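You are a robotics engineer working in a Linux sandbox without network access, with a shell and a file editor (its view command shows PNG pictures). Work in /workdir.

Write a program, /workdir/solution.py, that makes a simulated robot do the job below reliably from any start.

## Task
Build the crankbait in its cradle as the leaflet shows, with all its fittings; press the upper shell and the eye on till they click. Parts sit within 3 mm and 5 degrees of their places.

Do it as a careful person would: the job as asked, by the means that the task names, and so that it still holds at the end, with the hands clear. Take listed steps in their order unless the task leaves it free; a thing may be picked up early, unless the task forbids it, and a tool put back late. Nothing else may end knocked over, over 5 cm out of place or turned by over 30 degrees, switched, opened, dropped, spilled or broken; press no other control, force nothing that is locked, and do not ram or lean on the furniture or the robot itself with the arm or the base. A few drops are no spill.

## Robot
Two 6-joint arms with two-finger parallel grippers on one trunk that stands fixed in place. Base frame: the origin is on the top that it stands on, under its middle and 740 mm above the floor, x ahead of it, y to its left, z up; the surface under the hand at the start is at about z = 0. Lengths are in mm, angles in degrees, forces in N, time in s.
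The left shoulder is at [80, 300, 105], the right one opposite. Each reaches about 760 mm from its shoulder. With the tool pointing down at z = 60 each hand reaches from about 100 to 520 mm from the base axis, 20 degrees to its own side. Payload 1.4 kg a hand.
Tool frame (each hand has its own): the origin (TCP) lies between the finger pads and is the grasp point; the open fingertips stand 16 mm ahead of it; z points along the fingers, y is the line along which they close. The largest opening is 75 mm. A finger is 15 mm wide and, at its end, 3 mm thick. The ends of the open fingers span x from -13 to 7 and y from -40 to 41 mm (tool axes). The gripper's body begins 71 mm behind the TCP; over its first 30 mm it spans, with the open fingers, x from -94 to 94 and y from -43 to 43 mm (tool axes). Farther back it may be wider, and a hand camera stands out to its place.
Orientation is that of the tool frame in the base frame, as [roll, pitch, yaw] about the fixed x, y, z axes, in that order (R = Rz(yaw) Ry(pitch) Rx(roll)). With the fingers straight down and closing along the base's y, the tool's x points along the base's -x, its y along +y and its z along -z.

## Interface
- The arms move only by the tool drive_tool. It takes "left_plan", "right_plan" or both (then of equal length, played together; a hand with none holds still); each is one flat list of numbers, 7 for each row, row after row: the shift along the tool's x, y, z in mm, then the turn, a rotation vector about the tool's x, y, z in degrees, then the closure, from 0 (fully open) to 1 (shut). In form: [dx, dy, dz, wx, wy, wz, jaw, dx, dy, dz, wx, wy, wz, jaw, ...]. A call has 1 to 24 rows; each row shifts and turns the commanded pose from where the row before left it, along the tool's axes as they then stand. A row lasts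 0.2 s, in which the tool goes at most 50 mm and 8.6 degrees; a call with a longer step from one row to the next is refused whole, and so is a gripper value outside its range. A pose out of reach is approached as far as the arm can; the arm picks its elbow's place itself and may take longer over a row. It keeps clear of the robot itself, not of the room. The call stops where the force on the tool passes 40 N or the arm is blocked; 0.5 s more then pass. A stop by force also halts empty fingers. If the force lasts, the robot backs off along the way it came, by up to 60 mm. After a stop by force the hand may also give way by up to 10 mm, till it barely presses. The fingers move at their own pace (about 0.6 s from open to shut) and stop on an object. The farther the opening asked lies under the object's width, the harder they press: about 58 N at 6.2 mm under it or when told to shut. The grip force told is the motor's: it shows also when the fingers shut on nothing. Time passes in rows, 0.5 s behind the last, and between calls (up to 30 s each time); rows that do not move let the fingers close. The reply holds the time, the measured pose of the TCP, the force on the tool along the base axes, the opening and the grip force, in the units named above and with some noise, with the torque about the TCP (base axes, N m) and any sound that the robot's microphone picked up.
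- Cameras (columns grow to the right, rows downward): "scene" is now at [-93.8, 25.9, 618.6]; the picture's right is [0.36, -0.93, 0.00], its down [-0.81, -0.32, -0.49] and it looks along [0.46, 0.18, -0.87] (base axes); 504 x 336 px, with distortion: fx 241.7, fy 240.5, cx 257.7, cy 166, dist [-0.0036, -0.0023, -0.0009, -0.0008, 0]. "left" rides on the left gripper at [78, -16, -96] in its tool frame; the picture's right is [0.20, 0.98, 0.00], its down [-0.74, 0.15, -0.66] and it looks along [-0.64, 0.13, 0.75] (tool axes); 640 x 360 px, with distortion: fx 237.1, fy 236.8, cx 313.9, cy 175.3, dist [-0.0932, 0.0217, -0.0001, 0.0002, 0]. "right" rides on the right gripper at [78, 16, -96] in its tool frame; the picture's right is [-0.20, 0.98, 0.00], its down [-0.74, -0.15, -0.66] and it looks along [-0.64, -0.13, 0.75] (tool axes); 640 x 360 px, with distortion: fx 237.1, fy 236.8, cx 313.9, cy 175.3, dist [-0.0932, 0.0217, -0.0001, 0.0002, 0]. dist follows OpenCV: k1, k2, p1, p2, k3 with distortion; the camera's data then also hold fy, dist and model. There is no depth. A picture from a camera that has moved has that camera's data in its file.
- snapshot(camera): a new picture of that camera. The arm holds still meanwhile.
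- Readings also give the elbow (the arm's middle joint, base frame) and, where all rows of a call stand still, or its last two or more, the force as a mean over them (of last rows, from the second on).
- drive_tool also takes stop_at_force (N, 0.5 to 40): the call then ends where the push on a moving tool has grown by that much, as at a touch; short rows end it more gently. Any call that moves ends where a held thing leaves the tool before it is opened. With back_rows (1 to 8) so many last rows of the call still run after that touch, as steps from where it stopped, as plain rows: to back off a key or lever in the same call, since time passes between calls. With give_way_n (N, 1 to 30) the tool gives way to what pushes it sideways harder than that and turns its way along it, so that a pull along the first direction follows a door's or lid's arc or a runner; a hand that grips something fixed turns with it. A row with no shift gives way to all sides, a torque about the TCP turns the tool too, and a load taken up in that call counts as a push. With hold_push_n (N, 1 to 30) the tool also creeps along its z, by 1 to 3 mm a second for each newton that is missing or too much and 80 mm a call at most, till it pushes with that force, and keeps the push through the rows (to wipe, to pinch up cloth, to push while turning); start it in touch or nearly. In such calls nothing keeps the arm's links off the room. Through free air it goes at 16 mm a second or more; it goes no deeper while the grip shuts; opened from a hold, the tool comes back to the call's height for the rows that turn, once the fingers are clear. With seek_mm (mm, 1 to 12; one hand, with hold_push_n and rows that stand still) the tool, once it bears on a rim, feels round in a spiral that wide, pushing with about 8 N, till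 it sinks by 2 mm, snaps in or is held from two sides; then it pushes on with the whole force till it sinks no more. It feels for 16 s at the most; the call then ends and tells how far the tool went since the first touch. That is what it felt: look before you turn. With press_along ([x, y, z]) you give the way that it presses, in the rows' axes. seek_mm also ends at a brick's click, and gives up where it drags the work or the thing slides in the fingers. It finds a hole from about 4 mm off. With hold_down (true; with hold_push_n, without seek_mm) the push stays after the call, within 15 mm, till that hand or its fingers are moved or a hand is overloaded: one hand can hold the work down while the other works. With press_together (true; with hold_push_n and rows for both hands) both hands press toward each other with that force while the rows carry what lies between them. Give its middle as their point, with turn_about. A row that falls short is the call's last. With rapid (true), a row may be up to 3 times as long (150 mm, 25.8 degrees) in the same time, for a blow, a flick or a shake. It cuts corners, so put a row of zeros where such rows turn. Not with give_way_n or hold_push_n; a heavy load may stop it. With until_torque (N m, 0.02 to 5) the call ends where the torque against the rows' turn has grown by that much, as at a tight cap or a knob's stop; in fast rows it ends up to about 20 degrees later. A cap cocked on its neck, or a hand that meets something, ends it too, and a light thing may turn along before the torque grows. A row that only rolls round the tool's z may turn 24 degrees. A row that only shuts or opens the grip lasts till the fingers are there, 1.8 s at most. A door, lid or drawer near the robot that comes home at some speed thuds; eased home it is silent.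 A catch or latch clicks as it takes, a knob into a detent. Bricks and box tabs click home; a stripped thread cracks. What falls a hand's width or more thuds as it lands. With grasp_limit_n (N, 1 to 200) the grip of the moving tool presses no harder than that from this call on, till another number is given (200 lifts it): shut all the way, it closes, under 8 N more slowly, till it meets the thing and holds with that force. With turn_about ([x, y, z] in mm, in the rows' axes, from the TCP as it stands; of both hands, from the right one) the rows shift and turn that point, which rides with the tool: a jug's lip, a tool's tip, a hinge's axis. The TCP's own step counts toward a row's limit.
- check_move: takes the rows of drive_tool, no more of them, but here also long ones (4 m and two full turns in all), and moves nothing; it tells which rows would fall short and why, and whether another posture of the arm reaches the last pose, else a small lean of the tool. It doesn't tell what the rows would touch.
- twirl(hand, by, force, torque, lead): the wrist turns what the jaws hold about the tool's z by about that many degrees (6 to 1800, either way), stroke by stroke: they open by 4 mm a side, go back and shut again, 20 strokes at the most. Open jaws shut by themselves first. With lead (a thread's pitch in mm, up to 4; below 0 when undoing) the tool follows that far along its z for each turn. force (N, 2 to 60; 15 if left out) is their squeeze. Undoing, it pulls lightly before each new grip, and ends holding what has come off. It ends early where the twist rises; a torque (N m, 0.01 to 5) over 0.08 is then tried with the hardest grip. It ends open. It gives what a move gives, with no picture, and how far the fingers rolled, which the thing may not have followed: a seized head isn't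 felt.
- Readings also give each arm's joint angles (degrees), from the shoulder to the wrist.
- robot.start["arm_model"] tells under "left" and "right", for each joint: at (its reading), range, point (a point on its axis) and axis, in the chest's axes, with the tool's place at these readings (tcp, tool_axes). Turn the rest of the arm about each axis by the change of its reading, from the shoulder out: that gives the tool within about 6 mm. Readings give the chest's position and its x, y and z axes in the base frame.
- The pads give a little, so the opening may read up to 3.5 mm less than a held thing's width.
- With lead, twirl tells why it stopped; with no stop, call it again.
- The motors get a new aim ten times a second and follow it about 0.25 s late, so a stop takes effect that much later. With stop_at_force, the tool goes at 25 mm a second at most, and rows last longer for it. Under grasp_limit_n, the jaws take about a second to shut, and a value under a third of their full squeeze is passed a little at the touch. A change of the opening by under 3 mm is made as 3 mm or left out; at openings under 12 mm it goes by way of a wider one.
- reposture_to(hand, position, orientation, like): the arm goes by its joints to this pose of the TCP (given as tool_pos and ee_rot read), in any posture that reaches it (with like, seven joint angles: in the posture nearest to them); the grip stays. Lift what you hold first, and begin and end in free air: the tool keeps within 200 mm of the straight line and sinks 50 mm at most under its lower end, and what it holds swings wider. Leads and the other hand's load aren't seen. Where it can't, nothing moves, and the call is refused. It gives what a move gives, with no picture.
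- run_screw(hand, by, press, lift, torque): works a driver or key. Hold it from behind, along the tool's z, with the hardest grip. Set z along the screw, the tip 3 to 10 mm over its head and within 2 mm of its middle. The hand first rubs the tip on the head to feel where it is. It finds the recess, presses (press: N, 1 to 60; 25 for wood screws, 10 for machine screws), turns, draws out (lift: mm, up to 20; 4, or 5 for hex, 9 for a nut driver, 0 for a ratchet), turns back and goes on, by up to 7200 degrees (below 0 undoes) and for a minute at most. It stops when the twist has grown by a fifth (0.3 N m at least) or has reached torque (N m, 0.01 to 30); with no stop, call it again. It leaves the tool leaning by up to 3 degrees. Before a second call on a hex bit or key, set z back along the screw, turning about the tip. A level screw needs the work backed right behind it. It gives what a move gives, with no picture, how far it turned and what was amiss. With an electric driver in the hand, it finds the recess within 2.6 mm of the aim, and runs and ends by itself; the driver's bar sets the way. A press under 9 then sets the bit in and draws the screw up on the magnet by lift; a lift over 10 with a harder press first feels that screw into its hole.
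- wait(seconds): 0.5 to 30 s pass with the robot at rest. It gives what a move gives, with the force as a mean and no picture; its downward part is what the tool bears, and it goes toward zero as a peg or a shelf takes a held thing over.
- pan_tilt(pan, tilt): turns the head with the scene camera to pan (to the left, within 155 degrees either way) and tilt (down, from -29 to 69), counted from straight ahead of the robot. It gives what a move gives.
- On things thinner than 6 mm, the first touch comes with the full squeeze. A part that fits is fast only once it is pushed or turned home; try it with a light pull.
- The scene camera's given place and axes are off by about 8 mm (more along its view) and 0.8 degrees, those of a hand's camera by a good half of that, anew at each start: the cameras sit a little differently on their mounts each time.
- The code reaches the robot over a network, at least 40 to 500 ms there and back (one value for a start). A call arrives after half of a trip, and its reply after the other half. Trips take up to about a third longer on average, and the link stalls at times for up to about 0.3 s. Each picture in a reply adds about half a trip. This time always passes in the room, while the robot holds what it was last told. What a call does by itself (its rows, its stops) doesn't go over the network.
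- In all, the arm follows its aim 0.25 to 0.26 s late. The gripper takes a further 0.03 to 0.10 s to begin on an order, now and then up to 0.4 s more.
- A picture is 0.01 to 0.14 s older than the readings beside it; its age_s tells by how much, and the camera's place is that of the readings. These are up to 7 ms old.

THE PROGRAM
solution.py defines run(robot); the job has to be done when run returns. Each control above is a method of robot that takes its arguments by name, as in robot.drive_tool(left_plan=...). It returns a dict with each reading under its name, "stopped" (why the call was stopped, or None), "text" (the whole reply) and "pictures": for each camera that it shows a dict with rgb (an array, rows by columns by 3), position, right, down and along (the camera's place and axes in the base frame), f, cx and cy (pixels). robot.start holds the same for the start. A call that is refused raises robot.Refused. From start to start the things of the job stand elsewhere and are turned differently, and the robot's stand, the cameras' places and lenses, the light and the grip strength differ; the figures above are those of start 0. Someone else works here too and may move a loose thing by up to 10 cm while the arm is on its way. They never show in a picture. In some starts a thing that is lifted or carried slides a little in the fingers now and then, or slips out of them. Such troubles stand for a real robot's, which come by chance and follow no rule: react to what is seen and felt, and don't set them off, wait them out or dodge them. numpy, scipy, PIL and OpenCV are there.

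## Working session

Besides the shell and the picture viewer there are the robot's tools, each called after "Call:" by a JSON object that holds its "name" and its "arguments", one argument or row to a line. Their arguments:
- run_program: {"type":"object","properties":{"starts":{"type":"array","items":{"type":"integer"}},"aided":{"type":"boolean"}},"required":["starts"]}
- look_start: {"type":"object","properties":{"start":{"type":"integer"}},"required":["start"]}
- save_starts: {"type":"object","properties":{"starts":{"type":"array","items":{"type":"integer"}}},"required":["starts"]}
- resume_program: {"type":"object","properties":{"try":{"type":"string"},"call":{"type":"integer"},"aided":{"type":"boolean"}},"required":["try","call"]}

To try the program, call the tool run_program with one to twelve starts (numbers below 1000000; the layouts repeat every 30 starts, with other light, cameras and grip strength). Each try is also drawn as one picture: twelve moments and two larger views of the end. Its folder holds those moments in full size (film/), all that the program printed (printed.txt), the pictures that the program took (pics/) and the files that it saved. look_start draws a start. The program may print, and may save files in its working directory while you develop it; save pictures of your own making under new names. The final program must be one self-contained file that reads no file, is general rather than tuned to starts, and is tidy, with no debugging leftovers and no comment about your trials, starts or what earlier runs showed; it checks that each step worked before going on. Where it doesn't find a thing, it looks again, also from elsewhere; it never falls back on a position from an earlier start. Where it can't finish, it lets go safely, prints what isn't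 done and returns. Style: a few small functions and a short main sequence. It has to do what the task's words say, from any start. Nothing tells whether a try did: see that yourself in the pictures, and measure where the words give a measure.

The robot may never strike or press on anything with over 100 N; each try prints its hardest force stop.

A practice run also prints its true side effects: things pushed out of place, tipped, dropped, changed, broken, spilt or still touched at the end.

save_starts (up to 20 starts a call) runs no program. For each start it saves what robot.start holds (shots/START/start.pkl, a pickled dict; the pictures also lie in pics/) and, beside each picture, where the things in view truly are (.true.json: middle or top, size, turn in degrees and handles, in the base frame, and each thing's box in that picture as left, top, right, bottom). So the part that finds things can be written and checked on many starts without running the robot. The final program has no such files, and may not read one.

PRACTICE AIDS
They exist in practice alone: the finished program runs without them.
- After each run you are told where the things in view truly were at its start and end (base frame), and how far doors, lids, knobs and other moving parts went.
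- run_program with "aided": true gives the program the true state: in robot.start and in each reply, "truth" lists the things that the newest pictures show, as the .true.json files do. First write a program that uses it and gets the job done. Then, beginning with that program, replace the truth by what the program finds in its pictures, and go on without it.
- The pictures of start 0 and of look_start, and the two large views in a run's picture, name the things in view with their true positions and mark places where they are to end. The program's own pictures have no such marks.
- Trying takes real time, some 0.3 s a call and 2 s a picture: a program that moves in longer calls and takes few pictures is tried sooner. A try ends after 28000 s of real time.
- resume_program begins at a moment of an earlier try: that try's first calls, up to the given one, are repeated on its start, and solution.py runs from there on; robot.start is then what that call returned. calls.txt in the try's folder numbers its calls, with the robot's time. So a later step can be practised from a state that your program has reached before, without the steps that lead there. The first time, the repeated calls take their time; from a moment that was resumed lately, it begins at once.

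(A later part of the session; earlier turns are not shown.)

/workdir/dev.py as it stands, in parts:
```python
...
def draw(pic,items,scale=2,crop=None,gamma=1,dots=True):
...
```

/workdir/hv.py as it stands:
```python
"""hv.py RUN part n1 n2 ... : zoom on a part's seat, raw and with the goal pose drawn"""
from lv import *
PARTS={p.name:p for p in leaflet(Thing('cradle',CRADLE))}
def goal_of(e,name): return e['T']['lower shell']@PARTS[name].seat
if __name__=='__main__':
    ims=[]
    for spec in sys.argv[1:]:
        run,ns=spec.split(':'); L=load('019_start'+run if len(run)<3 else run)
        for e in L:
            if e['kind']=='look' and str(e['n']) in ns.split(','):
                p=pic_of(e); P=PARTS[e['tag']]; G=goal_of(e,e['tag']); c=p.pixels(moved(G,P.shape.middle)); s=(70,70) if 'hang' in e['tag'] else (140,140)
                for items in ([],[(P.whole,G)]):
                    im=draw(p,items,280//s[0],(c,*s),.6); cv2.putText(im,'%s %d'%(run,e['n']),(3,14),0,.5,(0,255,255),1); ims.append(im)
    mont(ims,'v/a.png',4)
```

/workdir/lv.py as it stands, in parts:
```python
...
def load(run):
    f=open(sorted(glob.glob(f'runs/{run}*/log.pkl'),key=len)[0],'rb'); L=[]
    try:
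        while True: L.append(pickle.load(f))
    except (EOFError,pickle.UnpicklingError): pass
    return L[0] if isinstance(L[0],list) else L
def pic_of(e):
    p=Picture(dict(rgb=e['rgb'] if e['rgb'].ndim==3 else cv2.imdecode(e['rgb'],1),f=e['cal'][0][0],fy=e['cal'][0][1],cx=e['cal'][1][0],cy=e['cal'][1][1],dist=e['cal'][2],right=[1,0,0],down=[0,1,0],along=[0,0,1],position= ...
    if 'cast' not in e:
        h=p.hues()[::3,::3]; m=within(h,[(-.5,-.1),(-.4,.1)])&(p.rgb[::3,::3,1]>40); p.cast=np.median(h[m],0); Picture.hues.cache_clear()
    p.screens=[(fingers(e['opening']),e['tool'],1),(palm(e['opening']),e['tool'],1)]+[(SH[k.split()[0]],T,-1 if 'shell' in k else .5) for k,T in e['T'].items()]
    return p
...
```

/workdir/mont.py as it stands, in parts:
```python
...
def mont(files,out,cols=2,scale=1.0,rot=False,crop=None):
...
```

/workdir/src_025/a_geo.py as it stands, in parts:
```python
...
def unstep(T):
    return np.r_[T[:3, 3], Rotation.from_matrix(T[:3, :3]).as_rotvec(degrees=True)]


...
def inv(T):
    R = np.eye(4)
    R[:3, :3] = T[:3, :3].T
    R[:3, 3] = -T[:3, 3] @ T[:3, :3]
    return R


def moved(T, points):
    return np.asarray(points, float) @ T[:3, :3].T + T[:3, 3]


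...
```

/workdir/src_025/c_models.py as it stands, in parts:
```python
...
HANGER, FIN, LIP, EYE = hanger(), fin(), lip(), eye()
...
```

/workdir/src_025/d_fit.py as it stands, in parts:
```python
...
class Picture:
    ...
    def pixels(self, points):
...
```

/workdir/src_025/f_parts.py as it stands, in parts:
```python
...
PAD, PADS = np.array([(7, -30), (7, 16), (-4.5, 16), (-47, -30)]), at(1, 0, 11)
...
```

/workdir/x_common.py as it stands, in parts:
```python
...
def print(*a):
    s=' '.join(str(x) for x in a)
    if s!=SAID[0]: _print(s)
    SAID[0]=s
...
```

View /workdir/runs/025_start47/film.png

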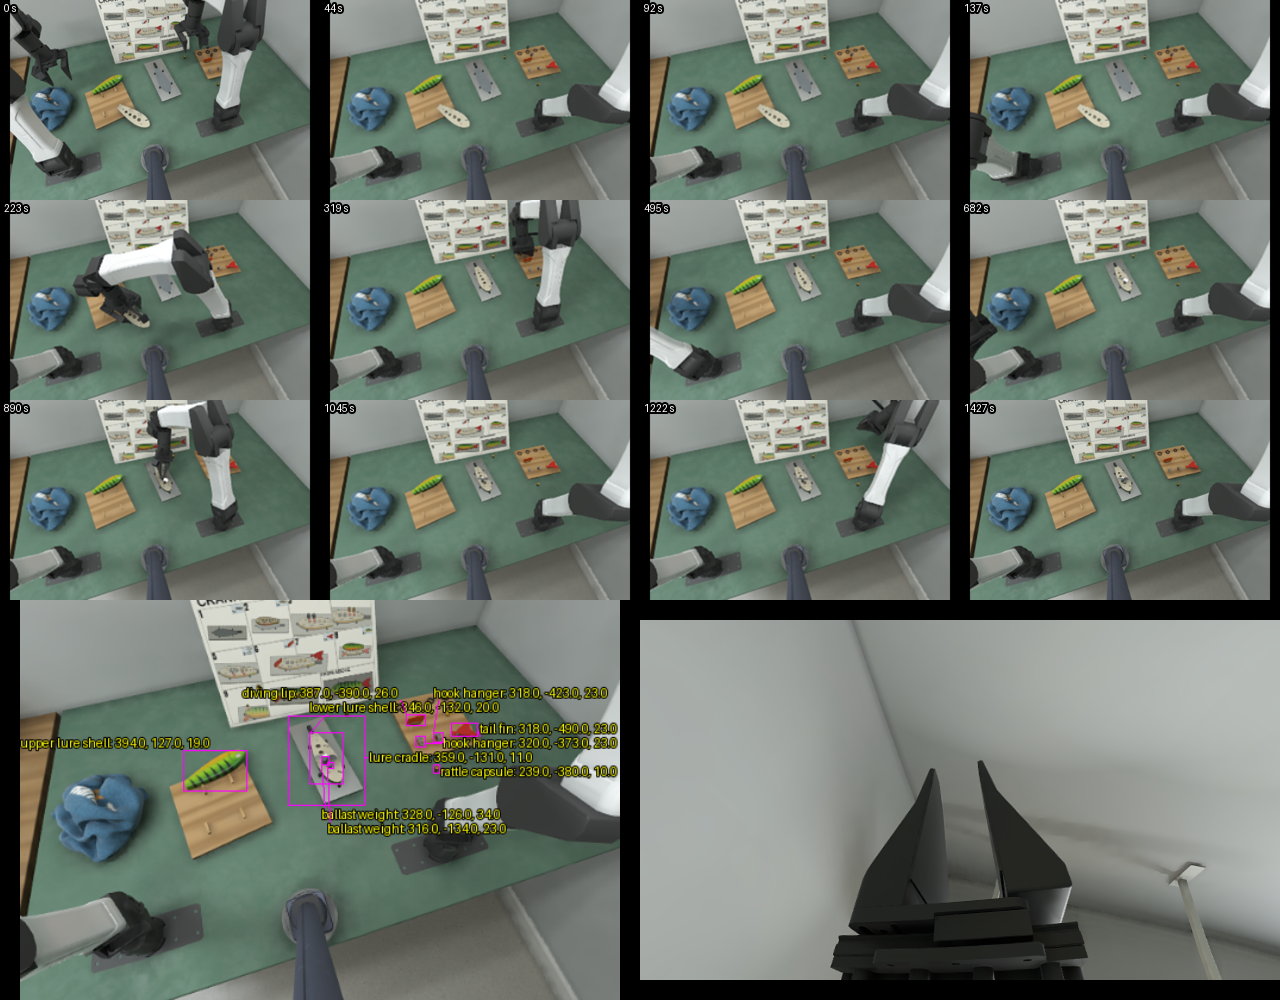

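```bash
cd /workdir && python iv.py 025_start49 428 495 | cut -c1-150; python lv.py 025_start49 428 495 q; python iv.py 025_start43 444 530 | cut -c1-150; python lv.py 025_start43 375 530 q
```

```text
428 view<seated<g l F0 c s0.94 belief [0. 0. 0.] rot [0. 0. 0.] | true [ 2.  2. -0.] y0 t0
432 refit<pick<advance r F1 b s0.71 belief [-119.8  -56.7    2. ] rot [  0.   0. -15.] | true [-119.  -58.    2.] y-15 t0
434 refit<pick<advance r F0 b s0.68 belief [-120.3  -56.8    2. ] rot [ -0.   0. -15.] | true [-119.  -58.    2.] y-15 t0
437 pick<advance<advance r F1 b  belief [-120.1  -57.     1.9] rot [ -0.   0. -15.] | true [-119.  -57.    2.] y-14 t0
439 track<pick<advance r F-0 b s0.94 belief [-121.   -56.1   37.5] rot [  0.   0. -15.] | true [-119.  -57.   38.] y-14 t0
441 track<hover<insert r F-1 c s0.96 belief [-1.2  3.1 40.7] rot [1. 1. 1.] | true [-0.  3. 41.] y1 t1
443 track<watch<line_up r F1 cl s0.87 belief [-1.7 -0.3 13.5] rot [-11.  -4.   0.] | true [-1.  0. 14.] y0 t12
445 track<watch<line_up r F0 cl s0.99 belief [-0.9 -1.5 14.5] rot [-11.  -4.   0.] | true [ 0. -1. 15.] y0 t11
447 track<watch<line_up r F-0 cl s0.96 belief [-1.1 -2.  14.1] rot [-11.  -4.  -0.] | true [ 1. -2. 14.] y1 t8
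449 track<watch<hook_in r F3 c s0.98 belief [15.5 -5.6  9.8] rot [ 3.  2. -0.] | true [17. -6. 10.] y0 t9
453 track<hover<insert r F-0 c s0.99 belief [ 3.8  0.9 33.8] rot [ 0. -0.  0.] | true [ 6.  1. 34.] y1 t6
455 track<watch<line_up r F0 cl s0.94 belief [-1.6 -4.5 17.8] rot [-11.  -4.  -0.] | true [-0. -5. 18.] y1 t8
459 track<watch<line_up r F-0 cl s0.92 belief [ 0.6 -1.8 16.1] rot [-11.  -4.  -0.] | true [ 2. -2. 16.] y1 t7
461 track<watch<line_up r F0 cl s0.96 belief [ 0.1 -2.6 16. ] rot [-11.  -4.   0.] | true [ 1. -3. 16.] y1 t8
463 track<watch<hook_in r F2 c s0.99 belief [17.8 -6.4  9.8] rot [ 3.  3. -1.] | true [20. -7. 10.] y0 t9
467 track<hover<insert r F-0 c s0.99 belief [ 1.8  0.9 31.9] rot [-1.  0. -0.] | true [ 4.  1. 32.] y1 t6
469 track<watch<line_up r F-1 cl s0.89 belief [-1.8 -1.4 15.5] rot [-11.  -4.   0.] | true [ 0. -1. 15.] y1 t7
471 track<watch<line_up r F0 cl s0.95 belief [-0.8 -2.4 17.1] rot [-11.  -4.   0.] | true [ 1. -3. 17.] y1 t8
473 track<watch<hook_in r F1 c s0.97 belief [16.4 -6.9 10. ] rot [ 3.  2. -1.] | true [18. -7. 10.] y0 t9
477 track<set_down<g r F-0 cb s0.87 belief [-123.   120.5   11.3] rot [ 1.  1. 75.] | true [-123.  121.   12.] y76 t7
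479 track<set_down<g r F1 cb s0.96 belief [-122.7  121.5   -5.6] rot [-0.  0. 77.] | true [-124.  121.   -5.] y78 t6
485 view<seated<g r F-2 c  belief [  0.   0. -24.] rot [0. 0. 0.] | true [  1.   1. -24.] y0 t0
488 view<seated<g r F-0 cb s0.76 belief [  0.   0. -24.] rot [0. 0. 0.] | true [  1.   1. -24.] y0 t0
490 view<examine<find r F1  s0.97 belief [-124.4  121.8   -9.9] rot [-0.  0. 77.] | true [-133.  116.  -23.] y78 t90
492 view<examine<find r F0 cbl s0.98 belief [-133.7  117.3  -25.6] rot [74. 61. 60.] | true [-133.  116.  -23.] y78 t90
  >> seated True
  >> hook_in False [-6.9 15.2 10. ] q [ 33.  31.  96.  33.  62. 114.]
  >> hook_in False [-8.2 17.4 10.7] q [ 33.  31.  95.  34.  62. 114.]
  >> hook_in False [-6.9 16.7 11.3] q [ 33.  31.  95.  35.  63. 114.]
  >> set_down 
  >> seated True
444 view<seated<g l F-2 cl s0.84 belief [0. 0. 0.] rot [ 0.  0. -0.] | true [ 1.  1. -0.] y1 t0
447 refit<pick<advance l F0 b s0.75 belief [273.6 -63.8   2. ] rot [ 0.  0. 84.] | true [275. -65.   2.] y84 t0
449 refit<pick<advance l F-0 b s0.62 belief [273.  -63.9   2. ] rot [-0. -0. 85.] | true [275. -65.   2.] y84 t0
452 pick<advance<advance l F1 b  belief [273.5 -63.8   2. ] rot [-0. -0. 84.] | true [275. -65.   2.] y84 t0
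454 track<pick<advance l F-0 b s0.86 belief [274.  -63.5  36.2] rot [ 0.  0. 85.] | true [276. -65.  36.] y84 t0
456 track<hover<insert l F1 cbl s0.77 belief [ 5.2 -1.5 35.9] rot [0. 1. 0.] | true [ 6. -1. 37.] y0 t1
458 track<watch<line_up l F0 c s0.78 belief [-1.4 -0.5 13.1] rot [-5. -2.  0.] | true [ 1. -1. 14.] y0 t10
460 track<watch<hook_in l F8 cb s0.81 belief [ 0.2 -2.2 12.5] rot [-0. -1.  0.] | true [ 2. -3. 15.] y-1 t13
463 track<hover<insert l F-2 cb s0.79 belief [ 9.5  4.6 16.6] rot [0. 3. 0.] | true [12.  4. 19.] y-1 t11
465 track<set_down<g l F0 b s0.93 belief [ 155.6 -168.5   10.1] rot [ 0.  1. 53.] | true [ 159. -169.   12.] y52 t13
467 track<set_down<g l F0 b s0.91 belief [ 155.2 -173.5   -6.2] rot [-0. -0. 53.] | true [ 157. -175.   -7.] y53 t1
473 view<examine<find l F-0 b s0.93 belief [ 155.2 -175.5   -9.1] rot [ 0. -1. 53.] | true [ 158. -177.  -10.] y53 t0
475 view<examine<find l F-1 cb s0.94 belief [ 154.6 -175.4  -13.5] rot [-6.  3. 53.] | true [ 158. -177.  -10.] y53 t0
478 refit<pick<advance l F1 b s0.64 belief [ 156.5 -176.2  -10. ] rot [-0.  0. 53.] | true [ 158. -177.  -10.] y53 t0
480 refit<pick<advance l F0 b s0.90 belief [ 155.9 -176.6  -10. ] rot [-0. -0. 53.] | true [ 158. -177.  -10.] y53 t0
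483 pick<advance<advance l F0 b  belief [ 155.9 -176.5  -10. ] rot [-0. -0. 53.] | true [ 156. -178.  -10.] y54 t1
485 track<pick<advance l F-0 b s0.99 belief [ 154.9 -176.5   25.6] rot [-0. -0. 54.] | true [ 156. -177.   26.] y54 t1
487 track<hover<insert l F1 cbl s0.87 belief [ 4.4  2.5 39.5] rot [ 1.  1. -1.] | true [ 6.  1. 40.] y1 t2
489 track<watch<line_up l F-0 cbl s0.88 belief [-1.7 -2.  16. ] rot [-11.  -4.   0.] | true [-0. -4. 17.] y1 t12
491 track<watch<line_up l F-2 cl s0.73 belief [-2.9 -3.5 15.9] rot [-11.  -4.  -0.] | true [ -2. -10.  20.] y3 t20
493 track<watch<line_up l F0 cbl s0.87 belief [-0.5 -2.6 15.5] rot [-11.  -4.   0.] | true [ 0. -9. 20.] y3 t20
495 track<watch<hook_in l F2 cbl s0.85 belief [10.5 -9.9  0.4] rot [2. 1. 2.] | true [ 11. -14.   5.] y0 t17
499 track<hover<insert l F-0 cbl s0.86 belief [ 4.3 -1.8 34.7] rot [1. 0. 1.] | true [ 4. -6. 39.] y-1 t16
501 track<watch<line_up l F-0 cl s0.86 belief [-1.6 -1.8 15. ] rot [-11.  -4.   0.] | true [-1. -6. 19.] y2 t19
503 track<watch<hook_in l F1 cbl s0.85 belief [ 10.3 -10.2   0.2] rot [3. 0. 1.] | true [ 10. -14.   5.] y-1 t18
507 track<hover<insert l F0 cbl s0.87 belief [ 3.9 -1.2 33.9] rot [1. 0. 0.] | true [ 4. -5. 38.] y-1 t16
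509 track<watch<line_up l F-2 cl s0.61 belief [-2.4 -1.4 15.9] rot [-11.  -4.   0.] | true [-1. -5. 20.] y2 t19
511 track<watch<line_up l F0 cbl s0.62 belief [-1.1 -2.6 16. ] rot [-11.  -4.  -0.] | true [-1. -6. 20.] y2 t19
513 track<watch<hook_in l F2 cbl s0.86 belief [10.6 -9.9  1.3] rot [3. 0. 1.] | true [ 10. -13.   6.] y-1 t18
517 track<set_down<g l F-1 cb s0.87 belief [ 130.6 -157.2   10.8] rot [-0.  1. -8.] | true [ 130. -162.   15.] y-9 t15
519 track<set_down<g l F-1 cb s0.86 belief [ 133.8 -163.2   -5.7] rot [ 0. -0. -7.] | true [ 133. -169.   -2.] y-8 t16
525 view<seated<g l F2 cb  belief [ -0.   0. -24.] rot [0. 0. 0.] | true [  1.   1. -23.] y0 t0
527 view<seated<g l F-2 c s0.93 belief [ -0.   0. -24.] rot [0. 0. 0.] | true [  1.   1. -23.] y0 t0
529 view<examine<find l F1 b s0.94 belief [ 134.3 -164.   -11.7] rot [ 0.  0. -7.] | true [ 125. -165.  -23.] y-11 t90
  >> seated True
  >> hook_in False [-4.5 -2.5  3.2] q [ 24.  -3. 129.  56.  88.  68.]
  >> hook_in False [-5.  -2.5  3. ] q [ 25.  -2. 128.  57.  89.  67.]
  >> hook_in True [0.4 0.4 0.4] q [ 25.  -1. 128.  55.  88.  65.]
  >> seated True
  >> hook_in True [ 0.9  0.2 -0.3] q [ 28.   7. 118.  55.  89.  68.]
  >> seated True
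  >> hook_in False [ 1.5  1.7 12.4] q [ 16.  32. 101.  88.  79.   4.]
  >> set_down 
  >> hook_in False [-0.3 13.7  0.4] q [ 17.  17. 114.  72.  76.   9.]
  >> hook_in False [ 0.1 14.   0.1] q [ 17.  17. 114.  72.  77.   8.]
  >> hook_in False [-0.3 14.   1.2] q [ 17.  17. 113.  72.  76.   8.]
  >> set_down 
  >> seated True
```

```bash
cd /workdir && python iv.py 025_start36 683 790 | cut -c1-150 | grep -v "seated\|examine"; python q21.py 025 | head -90
```

```text
686 refit<pick<advance r F-1 b s0.98 belief [-282.5 -227.7    1. ] rot [  -0.   -0. -128.] | true [-280. -231.    0.] y-128 t0
688 refit<pick<advance r F-0 b s0.96 belief [-282.6 -227.8    1. ] rot [   0.   -0. -128.] | true [-280. -231.    0.] y-128 t0
691 pick<advance<advance r F0 b  belief [-282.6 -227.8    0.9] rot [   0.    0. -128.] | true [-281. -230.    0.] y-129 t0
693 track<pick<advance r F0 b s0.97 belief [-283.5 -226.7   36.4] rot [   0.    0. -128.] | true [-281. -230.   36.] y-129 t0
695 track<hover<insert r F-2 cl s0.91 belief [ 0.6 -2.1 40.1] rot [-1. -1. -1.] | true [ 1. -1. 40.] y0 t1
697 track<watch<line_up r F1 cl s0.83 belief [ 3.8 -3.6 13. ] rot [ -6. -11.  -0.] | true [ 4. -2. 14.] y1 t13
699 track<watch<line_up r F0 c s0.84 belief [ 2.9 -4.8 13.6] rot [ -6. -11.  -0.] | true [ 4. -5. 14.] y1 t13
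701 track<watch<line_up r F-0 cl s0.90 belief [ 0.9 -3.8 11.5] rot [ -6. -11.  -0.] | true [ 1. -3. 12.] y1 t12
703 track<watch<line_up r F-0 cl s0.87 belief [ 0.6 -3.3 11.4] rot [ -6. -11.   0.] | true [ 1. -3. 12.] y1 t12
705 track<watch<hook_in r F-1 cl s0.88 belief [-0.7  0.4  0.7] rot [ 0.  0. -0.] | true [-1.  2.  2.] y1 t1
709 track<hover<insert r F1 c s0.90 belief [-1.9  0.3 31.3] rot [1. 1. 0.] | true [-2.  2. 30.] y1 t2
711 track<watch<line_up r F-2 c s0.84 belief [ 2.  -2.4 12. ] rot [ -6. -11.   0.] | true [ 1. -1. 12.] y2 t13
713 track<watch<hook_in r F-0 cl s0.87 belief [-0.6  0.4  1.1] rot [ 0.  0. -0.] | true [-1.  2.  2.] y1 t1
717 track<hover<insert r F2 c s0.91 belief [-2.6  0.6 32.7] rot [0. 1. 0.] | true [-3.  3. 32.] y1 t1
719 track<watch<line_up r F-1 cl s0.88 belief [ 2.6 -2.6 12. ] rot [ -6. -11.  -0.] | true [ 1. -1. 12.] y2 t13
721 track<watch<line_up r F-2 cl s0.87 belief [ 0.9 -2.6 11.3] rot [ -6. -11.  -0.] | true [-0. -1. 12.] y2 t12
723 track<watch<hook_in r F-0 cl s0.87 belief [-0.5  0.4  0.8] rot [-0.  0. -0.] | true [-1.  2.  2.] y1 t0
727 track<set_down<g r F1 cb s0.99 belief [-57.5 171.6   0.5] rot [  1.   0. -42.] | true [-57. 173.  -0.] y-42 t2
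729 track<set_down<g r F-0 cb s0.97 belief [-57.6 169.9 -16.9] rot [ -0.  -0. -42.] | true [-57. 172. -18.] y-41 t1
745 refit<pick<advance r F0 cbl s0.99 belief [-53.  170.9 -21. ] rot [  0.   0. -43.] | true [-57. 172. -22.] y-41 t0
747 refit<pick<advance r F-0 cbl s0.99 belief [-53.3 171.4 -21. ] rot [  0.   0. -42.] | true [-57. 172. -22.] y-41 t0
750 pick<advance<advance r F1 cbl  belief [-53.8 171.4 -21.1] rot [  0.   0. -42.] | true [-57. 172. -22.] y-41 t0
752 track<pick<advance r F-1 cbl s0.99 belief [-53.4 171.7  14.7] rot [  0.  -0. -43.] | true [-57. 172.  14.] y-41 t0
754 track<hover<insert r F-1 cl s0.90 belief [ 0.  -0.  39.5] rot [-0. -1. -1.] | true [-1.  2. 40.] y1 t1
756 track<watch<line_up r F-1 cl s0.87 belief [ 0.3 -3.1 13.1] rot [ -6. -11.  -0.] | true [-0. -1. 14.] y2 t13
758 track<watch<hook_in r F-1 cl s0.88 belief [-0.3  0.2  1.4] rot [-0. -0. -0.] | true [-1.  2.  2.] y1 t0
762 track<hover<insert r F2 c s0.92 belief [-2.8  0.3 32.4] rot [-0.  1. -0.] | true [-4.  2. 32.] y1 t1
764 track<watch<line_up r F-1 c s0.87 belief [ 2.5 -2.  13.1] rot [ -6. -11.  -0.] | true [ 1.  0. 14.] y2 t13
766 track<watch<line_up r F-1 cl s0.89 belief [ 0.7 -2.7 12.9] rot [ -6. -11.   0.] | true [-0. -1. 14.] y2 t13
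768 track<watch<hook_in r F-1 cl s0.86 belief [-0.3  0.4  0.8] rot [ 0.  0. -0.] | true [-1.  2.  2.] y1 t0
772 track<hover<insert r F1 c s0.92 belief [-2.7  0.5 31.7] rot [ 0.  1. -0.] | true [-3.  3. 32.] y1 t1
774 track<watch<line_up r F-1 cl s0.87 belief [ 1.8 -2.8 11.8] rot [ -6. -11.   0.] | true [ 1. -1. 12.] y2 t13
776 track<watch<hook_in r F-1 cl s0.87 belief [-0.4  0.4  1. ] rot [-0. -0. -0.] | true [-1.  2.  2.] y1 t0
780 track<set_down<g r F-1 cb s0.97 belief [-58.2 170.8  -2.2] rot [  0.   1. -42.] | true [-58. 172.  -4.] y-42 t1
782 track<set_down<g r F-1 cb s0.97 belief [-56.8 169.4 -15.2] rot [ -0.  -0. -42.] | true [-56. 171. -16.] y-41 t1
fin      25.30:469 F | [ 1.3 -1.9  6.3] t12 true z35 t12 y2 | [-6.3  6.4  2.4] t1 true z25 t2 y2 F3 q[ 12. 114.] lean 29
fin      25.30:479 T | [ 1.5 -2.6  5.3] t12 true z34 t12 y2 | [ 0.4  0.9 -1. ] t0 true z23 t1 y0 F-1 q[ 12. 115.] lean 30
fin      25.31:370 F | [ 1.5 -1.8  5.4] t12 true z33 t13 y1 | [-0.7  0.6  2. ] t0 true z24 t0 y0 F-1 q[43. 65.] lean 1
fin      25.31:384 T | [ 2.5 -2.6  7.8] t12 true z37 t12 y0 | [-0.2  0.5  1.9] t0 true z25 t0 y0 F0 q[44. 64.] lean 1
fin      25.32:405 F | [ 2.3 -5.   4.3] t12 true z33 t12 y0 | [-16.1  17.2   8.1] t3 true z30 t6 y-1 F-1 q[31. 84.] lean 23
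fin      25.32:415 T | [ 2.4 -3.2  5.5] t12 true z34 t12 y0 | [-1.7  1.2 -1.1] t0 true z23 t3 y0 F2 q[33. 81.] lean 17
fin      25.32:456 T | [ 2.7 -3.6  5.2] t12 true z34 t13 y0 | [-1.1  1.1 -1.3] t0 true z23 t4 y0 F2 q[  8. 120.] lean -11
fin      25.33:371 T | [ 2.1 -1.9  5.4] t12 true z34 t13 y0 | [-0.3  0.4  1.2] t0 true z24 t0 y-1 F-1 q[45. 62.] lean 19
fin      25.36:705 F | [ 1.4 -3.8  5.9] t12 true z34 t12 y-1 | [-0.7  0.5  0.9] t0 true z24 t1 y-1 F-1 q[42. 68.] lean 0
fin      25.36:713 F | [ 2.9 -2.8  6.4] t12 true z35 t13 y0 | [-0.6  0.5  1.1] t0 true z24 t1 y-1 F-0 q[41. 68.] lean 0
fin      25.36:723 F | [ 1.7 -3.   5.8] t12 true z34 t12 y0 | [-0.5  0.5  0.9] t0 true z24 t0 y-1 F-0 q[42. 68.] lean 0
fin      25.36:758 F | [ 1.1 -3.5  7.5] t12 true z36 t13 y0 | [-0.3  0.4  1.2] t0 true z25 t0 y-2 F-1 q[42. 67.] lean 0
fin      25.36:768 F | [ 1.6 -3.3  7.2] t12 true z36 t13 y0 | [-0.3  0.4  0.9] t0 true z24 t0 y-2 F-1 q[42. 66.] lean 0
fin      25.36:776 F | [ 2.6 -3.3  6.1] t12 true z35 t13 y0 | [-0.4  0.4  0.9] t0 true z24 t0 y-2 F-1 q[42. 67.] lean 0
fin      25.36:811 F | [ 2.4 -3.2  6.6] t12 true z35 t13 y-1 | [-0.3  0.4  0.8] t0 true z24 t0 y-2 F-1 q[42. 66.] lean 0
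fin      25.36:821 F | [ 1.2 -2.9  6.7] t12 true z36 t12 y0 | [-0.4  0.5  0.8] t0 true z24 t1 y-2 F-0 q[42. 67.] lean 0
fin      25.36:829 F | [ 2.  -1.7  5.7] t12 true z34 t12 y0 | [-0.4  0.4  0.7] t0 true z24 t0 y-2 F-1 q[42. 66.] lean 0
fin      25.40:460 T | [ 0.9 -2.8  7.8] t12 true z36 t12 y0 | [-0.7  0.7  0.1] t0 true z23 t1 y-2 F-0 q[42. 76.] lean -29
fin      25.41:368 T | [ 2.7 -3.7  6.8] t12 true z35 t13 y0 | [-0.3  0.7  0.5] t0 true z24 t0 y0 F0 q[22. 98.] lean 19
fin      25.54:354 T | [ 2.6 -3.3  6.8] t12 true z36 t12 y1 | [-0.3  0.9 -0.3] t1 true z23 t1 y1 F0 q[  3. 122.] lean 9
fin      25.56:350 T | [ 1.2 -2.8  6.3] t12 true z35 t12 y0 | [-0.7  0.6  0.6] t0 true z23 t1 y0 F-1 q[ 19. 102.] lean 9
hanger 1 25.30:355 T | [-2.8 -0.9  8.5] t12 true z33 t12 y1 | [1.  0.6 0.1] t0 true z22 t2 y1 F1 q[  3. 122.] lean 0
hanger 1 25.31:293 T | [-3.7 -1.4  7.1] t12 true z30 t12 y0 | [ 0.2 -0.   0.7] t0 true z22 t0 y0 F3 q[ 19. 102.] lean 1
hanger 1 25.32:311 F | [-2.2 -1.   7.6] t12 true z32 t10 y2 | [5.7 4.6 3.1] t1 true z26 t8 y1 F2 q[  8. 117.] lean 2
hanger 1 25.32:323 T | [-3.1 -1.2  7.9] t12 true z32 t10 y0 | [0.5 0.4 0.1] t0 true z23 t6 y0 F-0 q[ 10. 115.] lean -1
hanger 1 25.33:301 T | [-3.7 -1.2  7.8] t12 true z32 t13 y-1 | [0.6 0.4 0.2] t0 true z22 t2 y0 F2 q[21. 99.] lean 10
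hanger 1 25.36:618 T | [-2.9 -2.2  8.3] t12 true z32 t14 y-3 | [0.5 0.4 0. ] t0 true z22 t0 y-1 F2 q[  4. 124.] lean -11
hanger 1 25.40:366 T | [-3.  -2.6  5.5] t12 true z29 t15 y-2 | [0.5 0.7 2. ] t0 true z24 t2 y-1 F-0 q[  4. 126.] lean -18
hanger 1 25.41:289 T | [-3.5 -1.3  5.8] t12 true z29 t13 y-1 | [0.4 0.4 0. ] t0 true z22 t3 y0 F2 q[30. 89.] lean 31
hanger 1 25.43:394 F | [-3.4 -2.1  7.3] t12 true z31 t14 y1 | [-4.5 -2.5  3.2] t0 true z25 t2 y1 F2 q[ -3. 129.] lean -2
hanger 1 25.43:402 F | [-3.8 -2.   7.2] t12 true z31 t13 y0 | [-5.  -2.5  3. ] t1 true z25 t2 y0 F4 q[ -2. 128.] lean -2
hanger 1 25.43:414 T | [-3.5 -2.3  7. ] t12 true z31 t13 y-1 | [0.4 0.4 0.4] t0 true z23 t1 y0 F0 q[ -1. 128.] lean -2
hanger 1 25.49:373 T | [-3.  -2.8  7.3] t12 true z31 t13 y0 | [0.4 1.1 1.4] t0 true z23 t1 y0 F-1 q[35. 78.] lean 10
hanger 1 25.54:273 T | [-3.8 -2.1  7. ] t12 true z31 t13 y0 | [0.4 0.7 0.1] t0 true z22 t1 y0 F-1 q[30. 88.] lean 0
hanger 1 25.56:269 T | [-2.  -1.3  7.2] t12 true z31 t13 y-1 | [ 0.2 -0.3  0. ] t0 true z23 t2 y-1 F1 q[ -8. 136.] lean -11
hanger 2 25.30:381 T | [-3.  -1.5  6.4] t12 true z31 t12 y0 | [ 0.8  0.9 -0.3] t0 true z22 t1 y0 F1 q[ 10. 113.] lean 9
hanger 2 25.31:316 T | [-3.9 -1.7  7. ] t12 true z31 t12 y-1 | [ 0.4  0.6 -0.2] t0 true z22 t2 y0 F1 q[25. 94.] lean 1
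hanger 2 25.32:348 T | [-3.8 -2.   8.8] t12 true z33 t13 y0 | [0.7 0.6 0.2] t0 true z23 t3 y0 F-0 q[ -1. 126.] lean 10
hanger 2 25.33:324 T | [-3.9 -1.9  5.9] t12 true z30 t13 y0 | [ 0.8  0.5 -0.1] t0 true z22 t0 y0 F1 q[29. 87.] lean 9
hanger 2 25.36:643 T | [-2.1 -1.6  7.9] t12 true z32 t13 y-3 | [0.3 0.4 0.2] t0 true z22 t1 y-2 F1 q[ 13. 111.] lean 0
hanger 2 25.40:395 T | [-2.6 -1.   7.5] t12 true z32 t13 y-1 | [0.4 0.6 0.2] t0 true z22 t2 y-1 F1 q[ -4. 135.] lean -19
hanger 2 25.41:313 T | [-3.2 -1.   6.7] t12 true z31 t15 y0 | [1.  0.3 0.2] t0 true z23 t2 y0 F1 q[ 12. 112.] lean -2
hanger 2 25.43:437 T | [-2.8 -2.4  6.9] t12 true z31 t13 y1 | [ 0.9  0.2 -0.3] t0 true z23 t1 y1 F1 q[  7. 118.] lean -1
hanger 2 25.49:421 T | [-3.7 -1.   6.9] t12 true z31 t13 y0 | [0.5 0.7 0.5] t0 true z23 t0 y0 F-1 q[34. 79.] lean 10
hanger 2 25.54:302 T | [-3.6 -2.3  7. ] t12 true z31 t12 y1 | [ 0.4  0.6 -0.1] t0 true z22 t2 y1 F0 q[ 16. 107.] lean 10
hanger 2 25.56:293 T | [-2.6 -0.7  6.4] t12 true z31 t13 y0 | [ 0.6  0.7 -0.3] t0 true z22 t2 y0 F1 q[  2. 124.] lean 0
lip      25.30:432 F | [ 1.7  0.7 15.2] t11 true z42 t11 y1 | [-9.5 12.6  8.6] t3 true z34 t3 y1 F12 q[ -2. 123.] lean 2
lip      25.30:442 T | [ 2.3  0.  13. ] t11 true z40 t11 y0 | [-2.   0.5 -0.9] t0 true z25 t0 y0 F2 q[ -1. 125.] lean 0
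lip      25.31:344 T | [ 2.9  0.5 14.4] t11 true z41 t12 y1 | [-1.9  0.8 -0.5] t0 true z24 t0 y1 F2 q[28. 91.] lean -8
lip      25.32:374 T | [ 1.8  1.7 13.8] t11 true z40 t12 y0 | [-0.6  0.8 -0.1] t0 true z25 t0 y0 F5 q[  5. 118.] lean 7
lip      25.33:348 T | [ 2.8 -0.3 15.5] t11 true z42 t12 y0 | [-3.3  0.7 -0.2] t0 true z25 t1 y0 F1 q[27. 90.] lean 0
lip      25.36:676 T | [ 2.3  0.8 14.7] t11 true z40 t10 y-1 | [-0.8  0.6  0. ] t0 true z24 t1 y-1 F2 q[ -9. 135.] lean -10
lip      25.40:423 F | [ 2.2  0.1 13.4] t11 true z39 t12 y0 | [-10.2  15.2  10.7] t3 true z34 t4 y-1 F6 q[25. 95.] lean -13
lip      25.40:431 T | [ 1.4  1.2 14. ] t11 true z41 t12 y-1 | [-0.3  1.5  3.7] t0 true z28 t2 y-1 F2 q[25. 95.] lean -11
lip      25.41:338 T | [ 1.4  1.4 14.4] t11 true z40 t12 y0 | [-0.4  0.9  0.6] t0 true z25 t0 y-1 F3 q[  1. 121.] lean 9
lip      25.43:460 F | [ 1.4 -0.6 12.3] t5 true z38 t10 y0 | [ 1.4  1.6 12.2] t0 true z39 t13 y0 F8 q[ 32. 101.] lean -41
lip      25.43:495 F | [ 2.3  1.2 13.8] t11 true z44 t20 y2 | [-0.4 13.6  0.6] t2 true z29 t17 y0 F2 q[ 17. 114.] lean -23
lip      25.43:503 F | [ 2.5 -0.1 13.3] t11 true z43 t19 y2 | [-0.1 13.9  0.3] t2 true z29 t18 y0 F1 q[ 17. 114.] lean -23
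lip      25.43:513 F | [ 2.7  0.9 14.3] t11 true z44 t19 y2 | [-0.4 14.   1.4] t3 true z30 t18 y0 F2 q[ 17. 113.] lean -23
lip      25.49:449 F | [ 2.2  0.5 12.4] t12 true z38 t8 y1 | [-7.  15.1 10.5] t3 true z34 t9 y0 F3 q[31. 96.] lean -30
lip      25.49:463 F | [ 1.8  1.7 14.4] t11 true z40 t8 y1 | [-8.1 17.3 10.9] t4 true z34 t9 y0 F2 q[31. 95.] lean -30
lip      25.49:473 F | [ 2.3  1.  15.5] t11 true z41 t8 y1 | [-6.7 16.8 10.8] t3 true z34 t9 y0 F1 q[31. 95.] lean -29
lip      25.54:326 T | [ 2.   1.2 12.1] t11 true z38 t12 y1 | [-0.6  0.7  1. ] t0 true z25 t1 y1 F2 q[36. 77.] lean -2
lip      25.56:319 T | [ 2.1  0.3 13.4] t12 true z39 t12 y0 | [-0.6  0.8 -0.4] t0 true z24 t1 y-1 F2 q[-20. 140.] lean 0
eye 5.30:T0.72  5.31:T0.68  5.32:F0.21 z42 t0  5.32:T0.61  5.33:T0.69  5.40:F0.62 z41 t24  5.40:F0.57 z41 t24  5.40:F0.67 z42 t10  5.40:F0.63 z42 t10  5.40:F0.67 z41 t23  5.40:F0.61 z41 t23  5.40:F0.59 z41 t23  5.40:F0.63 z41 t23  5.40:F0.60 z41 t23  5.40:F0.60 z41 t26  5.40:T0.67  5.41:T0.76  5.54:T0.69  5.56:T0.82
fin 5.30:T0.88  5.31:T0.86  5.32:F0.78 z24 t4  5.32:F0.81 z24 t4  5.32:T0.80  5.33:T0.85  5.40:T0.85  5.41:T0.81  5.54:T0.82  5.56:T0.80
hanger 5.30:T0.83  5.30:T0.82  5.31:T0.93  5.31:T0.94  5.32:T0.72  5.32:T0.66  5.33:T0.87  5.33:T0.96  5.36:T0.94  5.36:T0.81  5.40:T0.88  5.40:T0.86  5.41:T0.71  5.41:T0.84  5.43:T0.75  5.43:T0.84  5.49:T0.98  5.49:T0.94  5.54:T0.73  5.54:T0.80  5.56:T0.81  5.56:T0.88
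lip 5.30:T0.84  5.31:T0.82  5.32:T0.76  5.33:T0.66  5.36:T0.79  5.40:T0.72  5.41:T0.87  5.43:F0.00 z1 t90  5.43:F0.00 z1 t90  5.43:F0.00 z1 t90  5.43:F0.00 z1 t90  5.43:F0.00 z1 t90  5.54:T0.72  5.56:T0.76
lower 5.30:T0.85  5.31:T0.76  5.32:T0.97  5.33:T0.97  5.36:T0.93  5.36:T0.78  5.36:T0.78  5.40:T0.90  5.41:T0.95  5.43:T0.96  5.43:T0.93  5.43:T0.92  5.47:T0.83  5.47:T0.78  5.49:T0.95  5.49:T0.76  5.49:T0.77  5.54:T0.99  5.56:T0.95
rattle 5.30:T0.92  5.30:T0.94  5.31:T0.99  5.31:T0.98  5.32:T1.00  5.32:T0.99  5.33:T1.00  5.33:T0.99  5.36:T0.99  5.36:T0.99  5.40:T1.00  5.40:T0.99  5.41:T0.99  5.41:T0.92  5.43:T0.94  5.43:T0.98  5.49:T0.99  5.49:T0.96  5.54:T0.98  5.54:T0.99  5.56:T0.99  5.56:T0.98
upper 5.30:T0.79  5.31:T0.77  5.32:T0.81  5.33:T0.83  5.40:T0.85  5.41:T0.81  5.54:T0.84  5.56:T0.80
weight 5.30:T0.99 z23 t180  5.30:T0.97  5.31:T0.98  5.31:T0.98 z23 t180  5.32:T0.99  5.32:T0.99  5.33:T0.98  5.33:T0.99  5.36:T0.99  5.36:T0.99  5.40:T0.95  5.40:T0.94  5.41:T0.94  5.41:T0.97  5.43:T0.98  5.43:T0.99  5.47:T0.98  5.47:F0.63 z23 t0  5.47:F0.41 z34 t0  5.49:T0.92  5.49:T0.93  5.54:T0.91  5.54:T0.99  5.56:T0.99  5.56:T0.99
```

```bash
cd /workdir && cat > s5.py <<'EOF'
from lv import *
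ims=[]
for run,ns in (('025_start49',(441,443,447,449,453)),('025_start43',(487,489,491,493,495))):
    L=load(run)
    for e in L:
        if e['kind']=='look' and e['n'] in ns:
            p=pic_of(e); f=[f for f in e['fits'] if f[0]==['LIP']]; print(e['n'],[(round(x[2],2),x[3],unstep(inv(e['T']['lip'])@x[1]).round(1)) for x in f],'in hand',unstep(inv(PADS)@inv(e['tool'])@e['T']['lip']@e['grip']@PADS).round(1), 'open',e['opening'])
            im=draw(p,[(LIP,f[0][1])],3,(p.pixels(moved(e['tool'],[0,0,22])),110,170),.8); cv2.putText(im,str(e['n']),(3,14),0,.5,(0,255,255),1); ims.append(im)
mont(ims,'v/a.png',5)
EOF
python s5.py; python lv.py 025_start36 700 735 q
```

```text
441 [(np.float64(0.96), 80, array([ 0.1, -0. , -0.4,  0.4, -0.7,  0.2]))] in hand [-1.7  0.1 -0.3  1.   1.2  0.3] open 1.6
443 [(np.float64(0.79), 81, array([-0. , -0.1,  0.1, -0.6,  0.2, -0.1])), (np.float64(0.87), 65, array([  3.7,  -1.8, -14.1,  -0.4, -28.6,   3.5]))] in hand [-1.8  0.1 -0.4  0.7  0.4 -0.1] open 1.6
447 [(np.float64(0.96), 90, array([ 0.2, -0.1, -0.6,  0.5, -1.3,  0.7]))] in hand [-1.6 -1.  -0.4  5.3  1.9  3.8] open 1.6
449 [(np.float64(0.98), 101, array([ 0.1,  0.1, -0.6, -0.7, -1.2, -0.8]))] in hand [-1.8 -0.8 -0.5  5.2  0.6  2.9] open 1.6
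453 [(np.float64(0.99), 110, array([-0.5, -0.1,  1.4,  0.1,  3.1,  0.2]))] in hand [-1.7 -1.1 -0.6  5.5 -0.7  3.9] open 1.6
487 [(np.float64(0.66), 103, array([ 0.3, -0.1, -0.3,  0.3, -1.1,  0.4])), (np.float64(0.87), 91, array([-4.1, -2.3,  2.9, -6.3, 14.1,  0.2]))] in hand [ 1.5 -0.1  0.1 -0.7  0.1 -0.1] open 1.7
489 [(np.float64(0.47), 103, array([-0. ,  0.3, -0. ,  0.5,  0. , -0.4])), (np.float64(0.88), 89, array([-4.1, -2.1,  4. , -6.6, 15.6, -0.2]))] in hand [ 1.6 -0.   0.1 -0.3  1.2 -0.5] open 1.7
491 [(np.float64(0.84), 89, array([-0. , -0.2, -0. ,  0.1, -0.1,  0.3])), (np.float64(0.73), 102, array([  4.8,   2.5,  -2.7,   6.4, -14.9,  -0.2]))] in hand [ -0.9   1.5   0.3  -7.  -14.4  -1.3] open 1.7
493 [(np.float64(0.87), 89, array([-0. ,  0.1, -0. , -0. , -0.2, -0.1]))] in hand [ -1.    1.6   0.3  -6.8 -14.3  -1.5] open 1.7
495 [(np.float64(0.85), 91, array([ 0.1,  0.1, -0.2,  0. , -0.7, -0.1]))] in hand [ -1.    1.5   0.2  -6.9 -14.1  -1.5] open 1.7
  >> hook_in False [-0.8  0.6  3.3] q [33. 42. 68. 72. 89. -7.]
  >> hook_in False [-0.7  0.5  3.2] q [33. 41. 68. 72. 89. -7.]
  >> hook_in False [-0.6  0.5  3.2] q [33. 42. 68. 72. 89. -7.]
  >> set_down 
```

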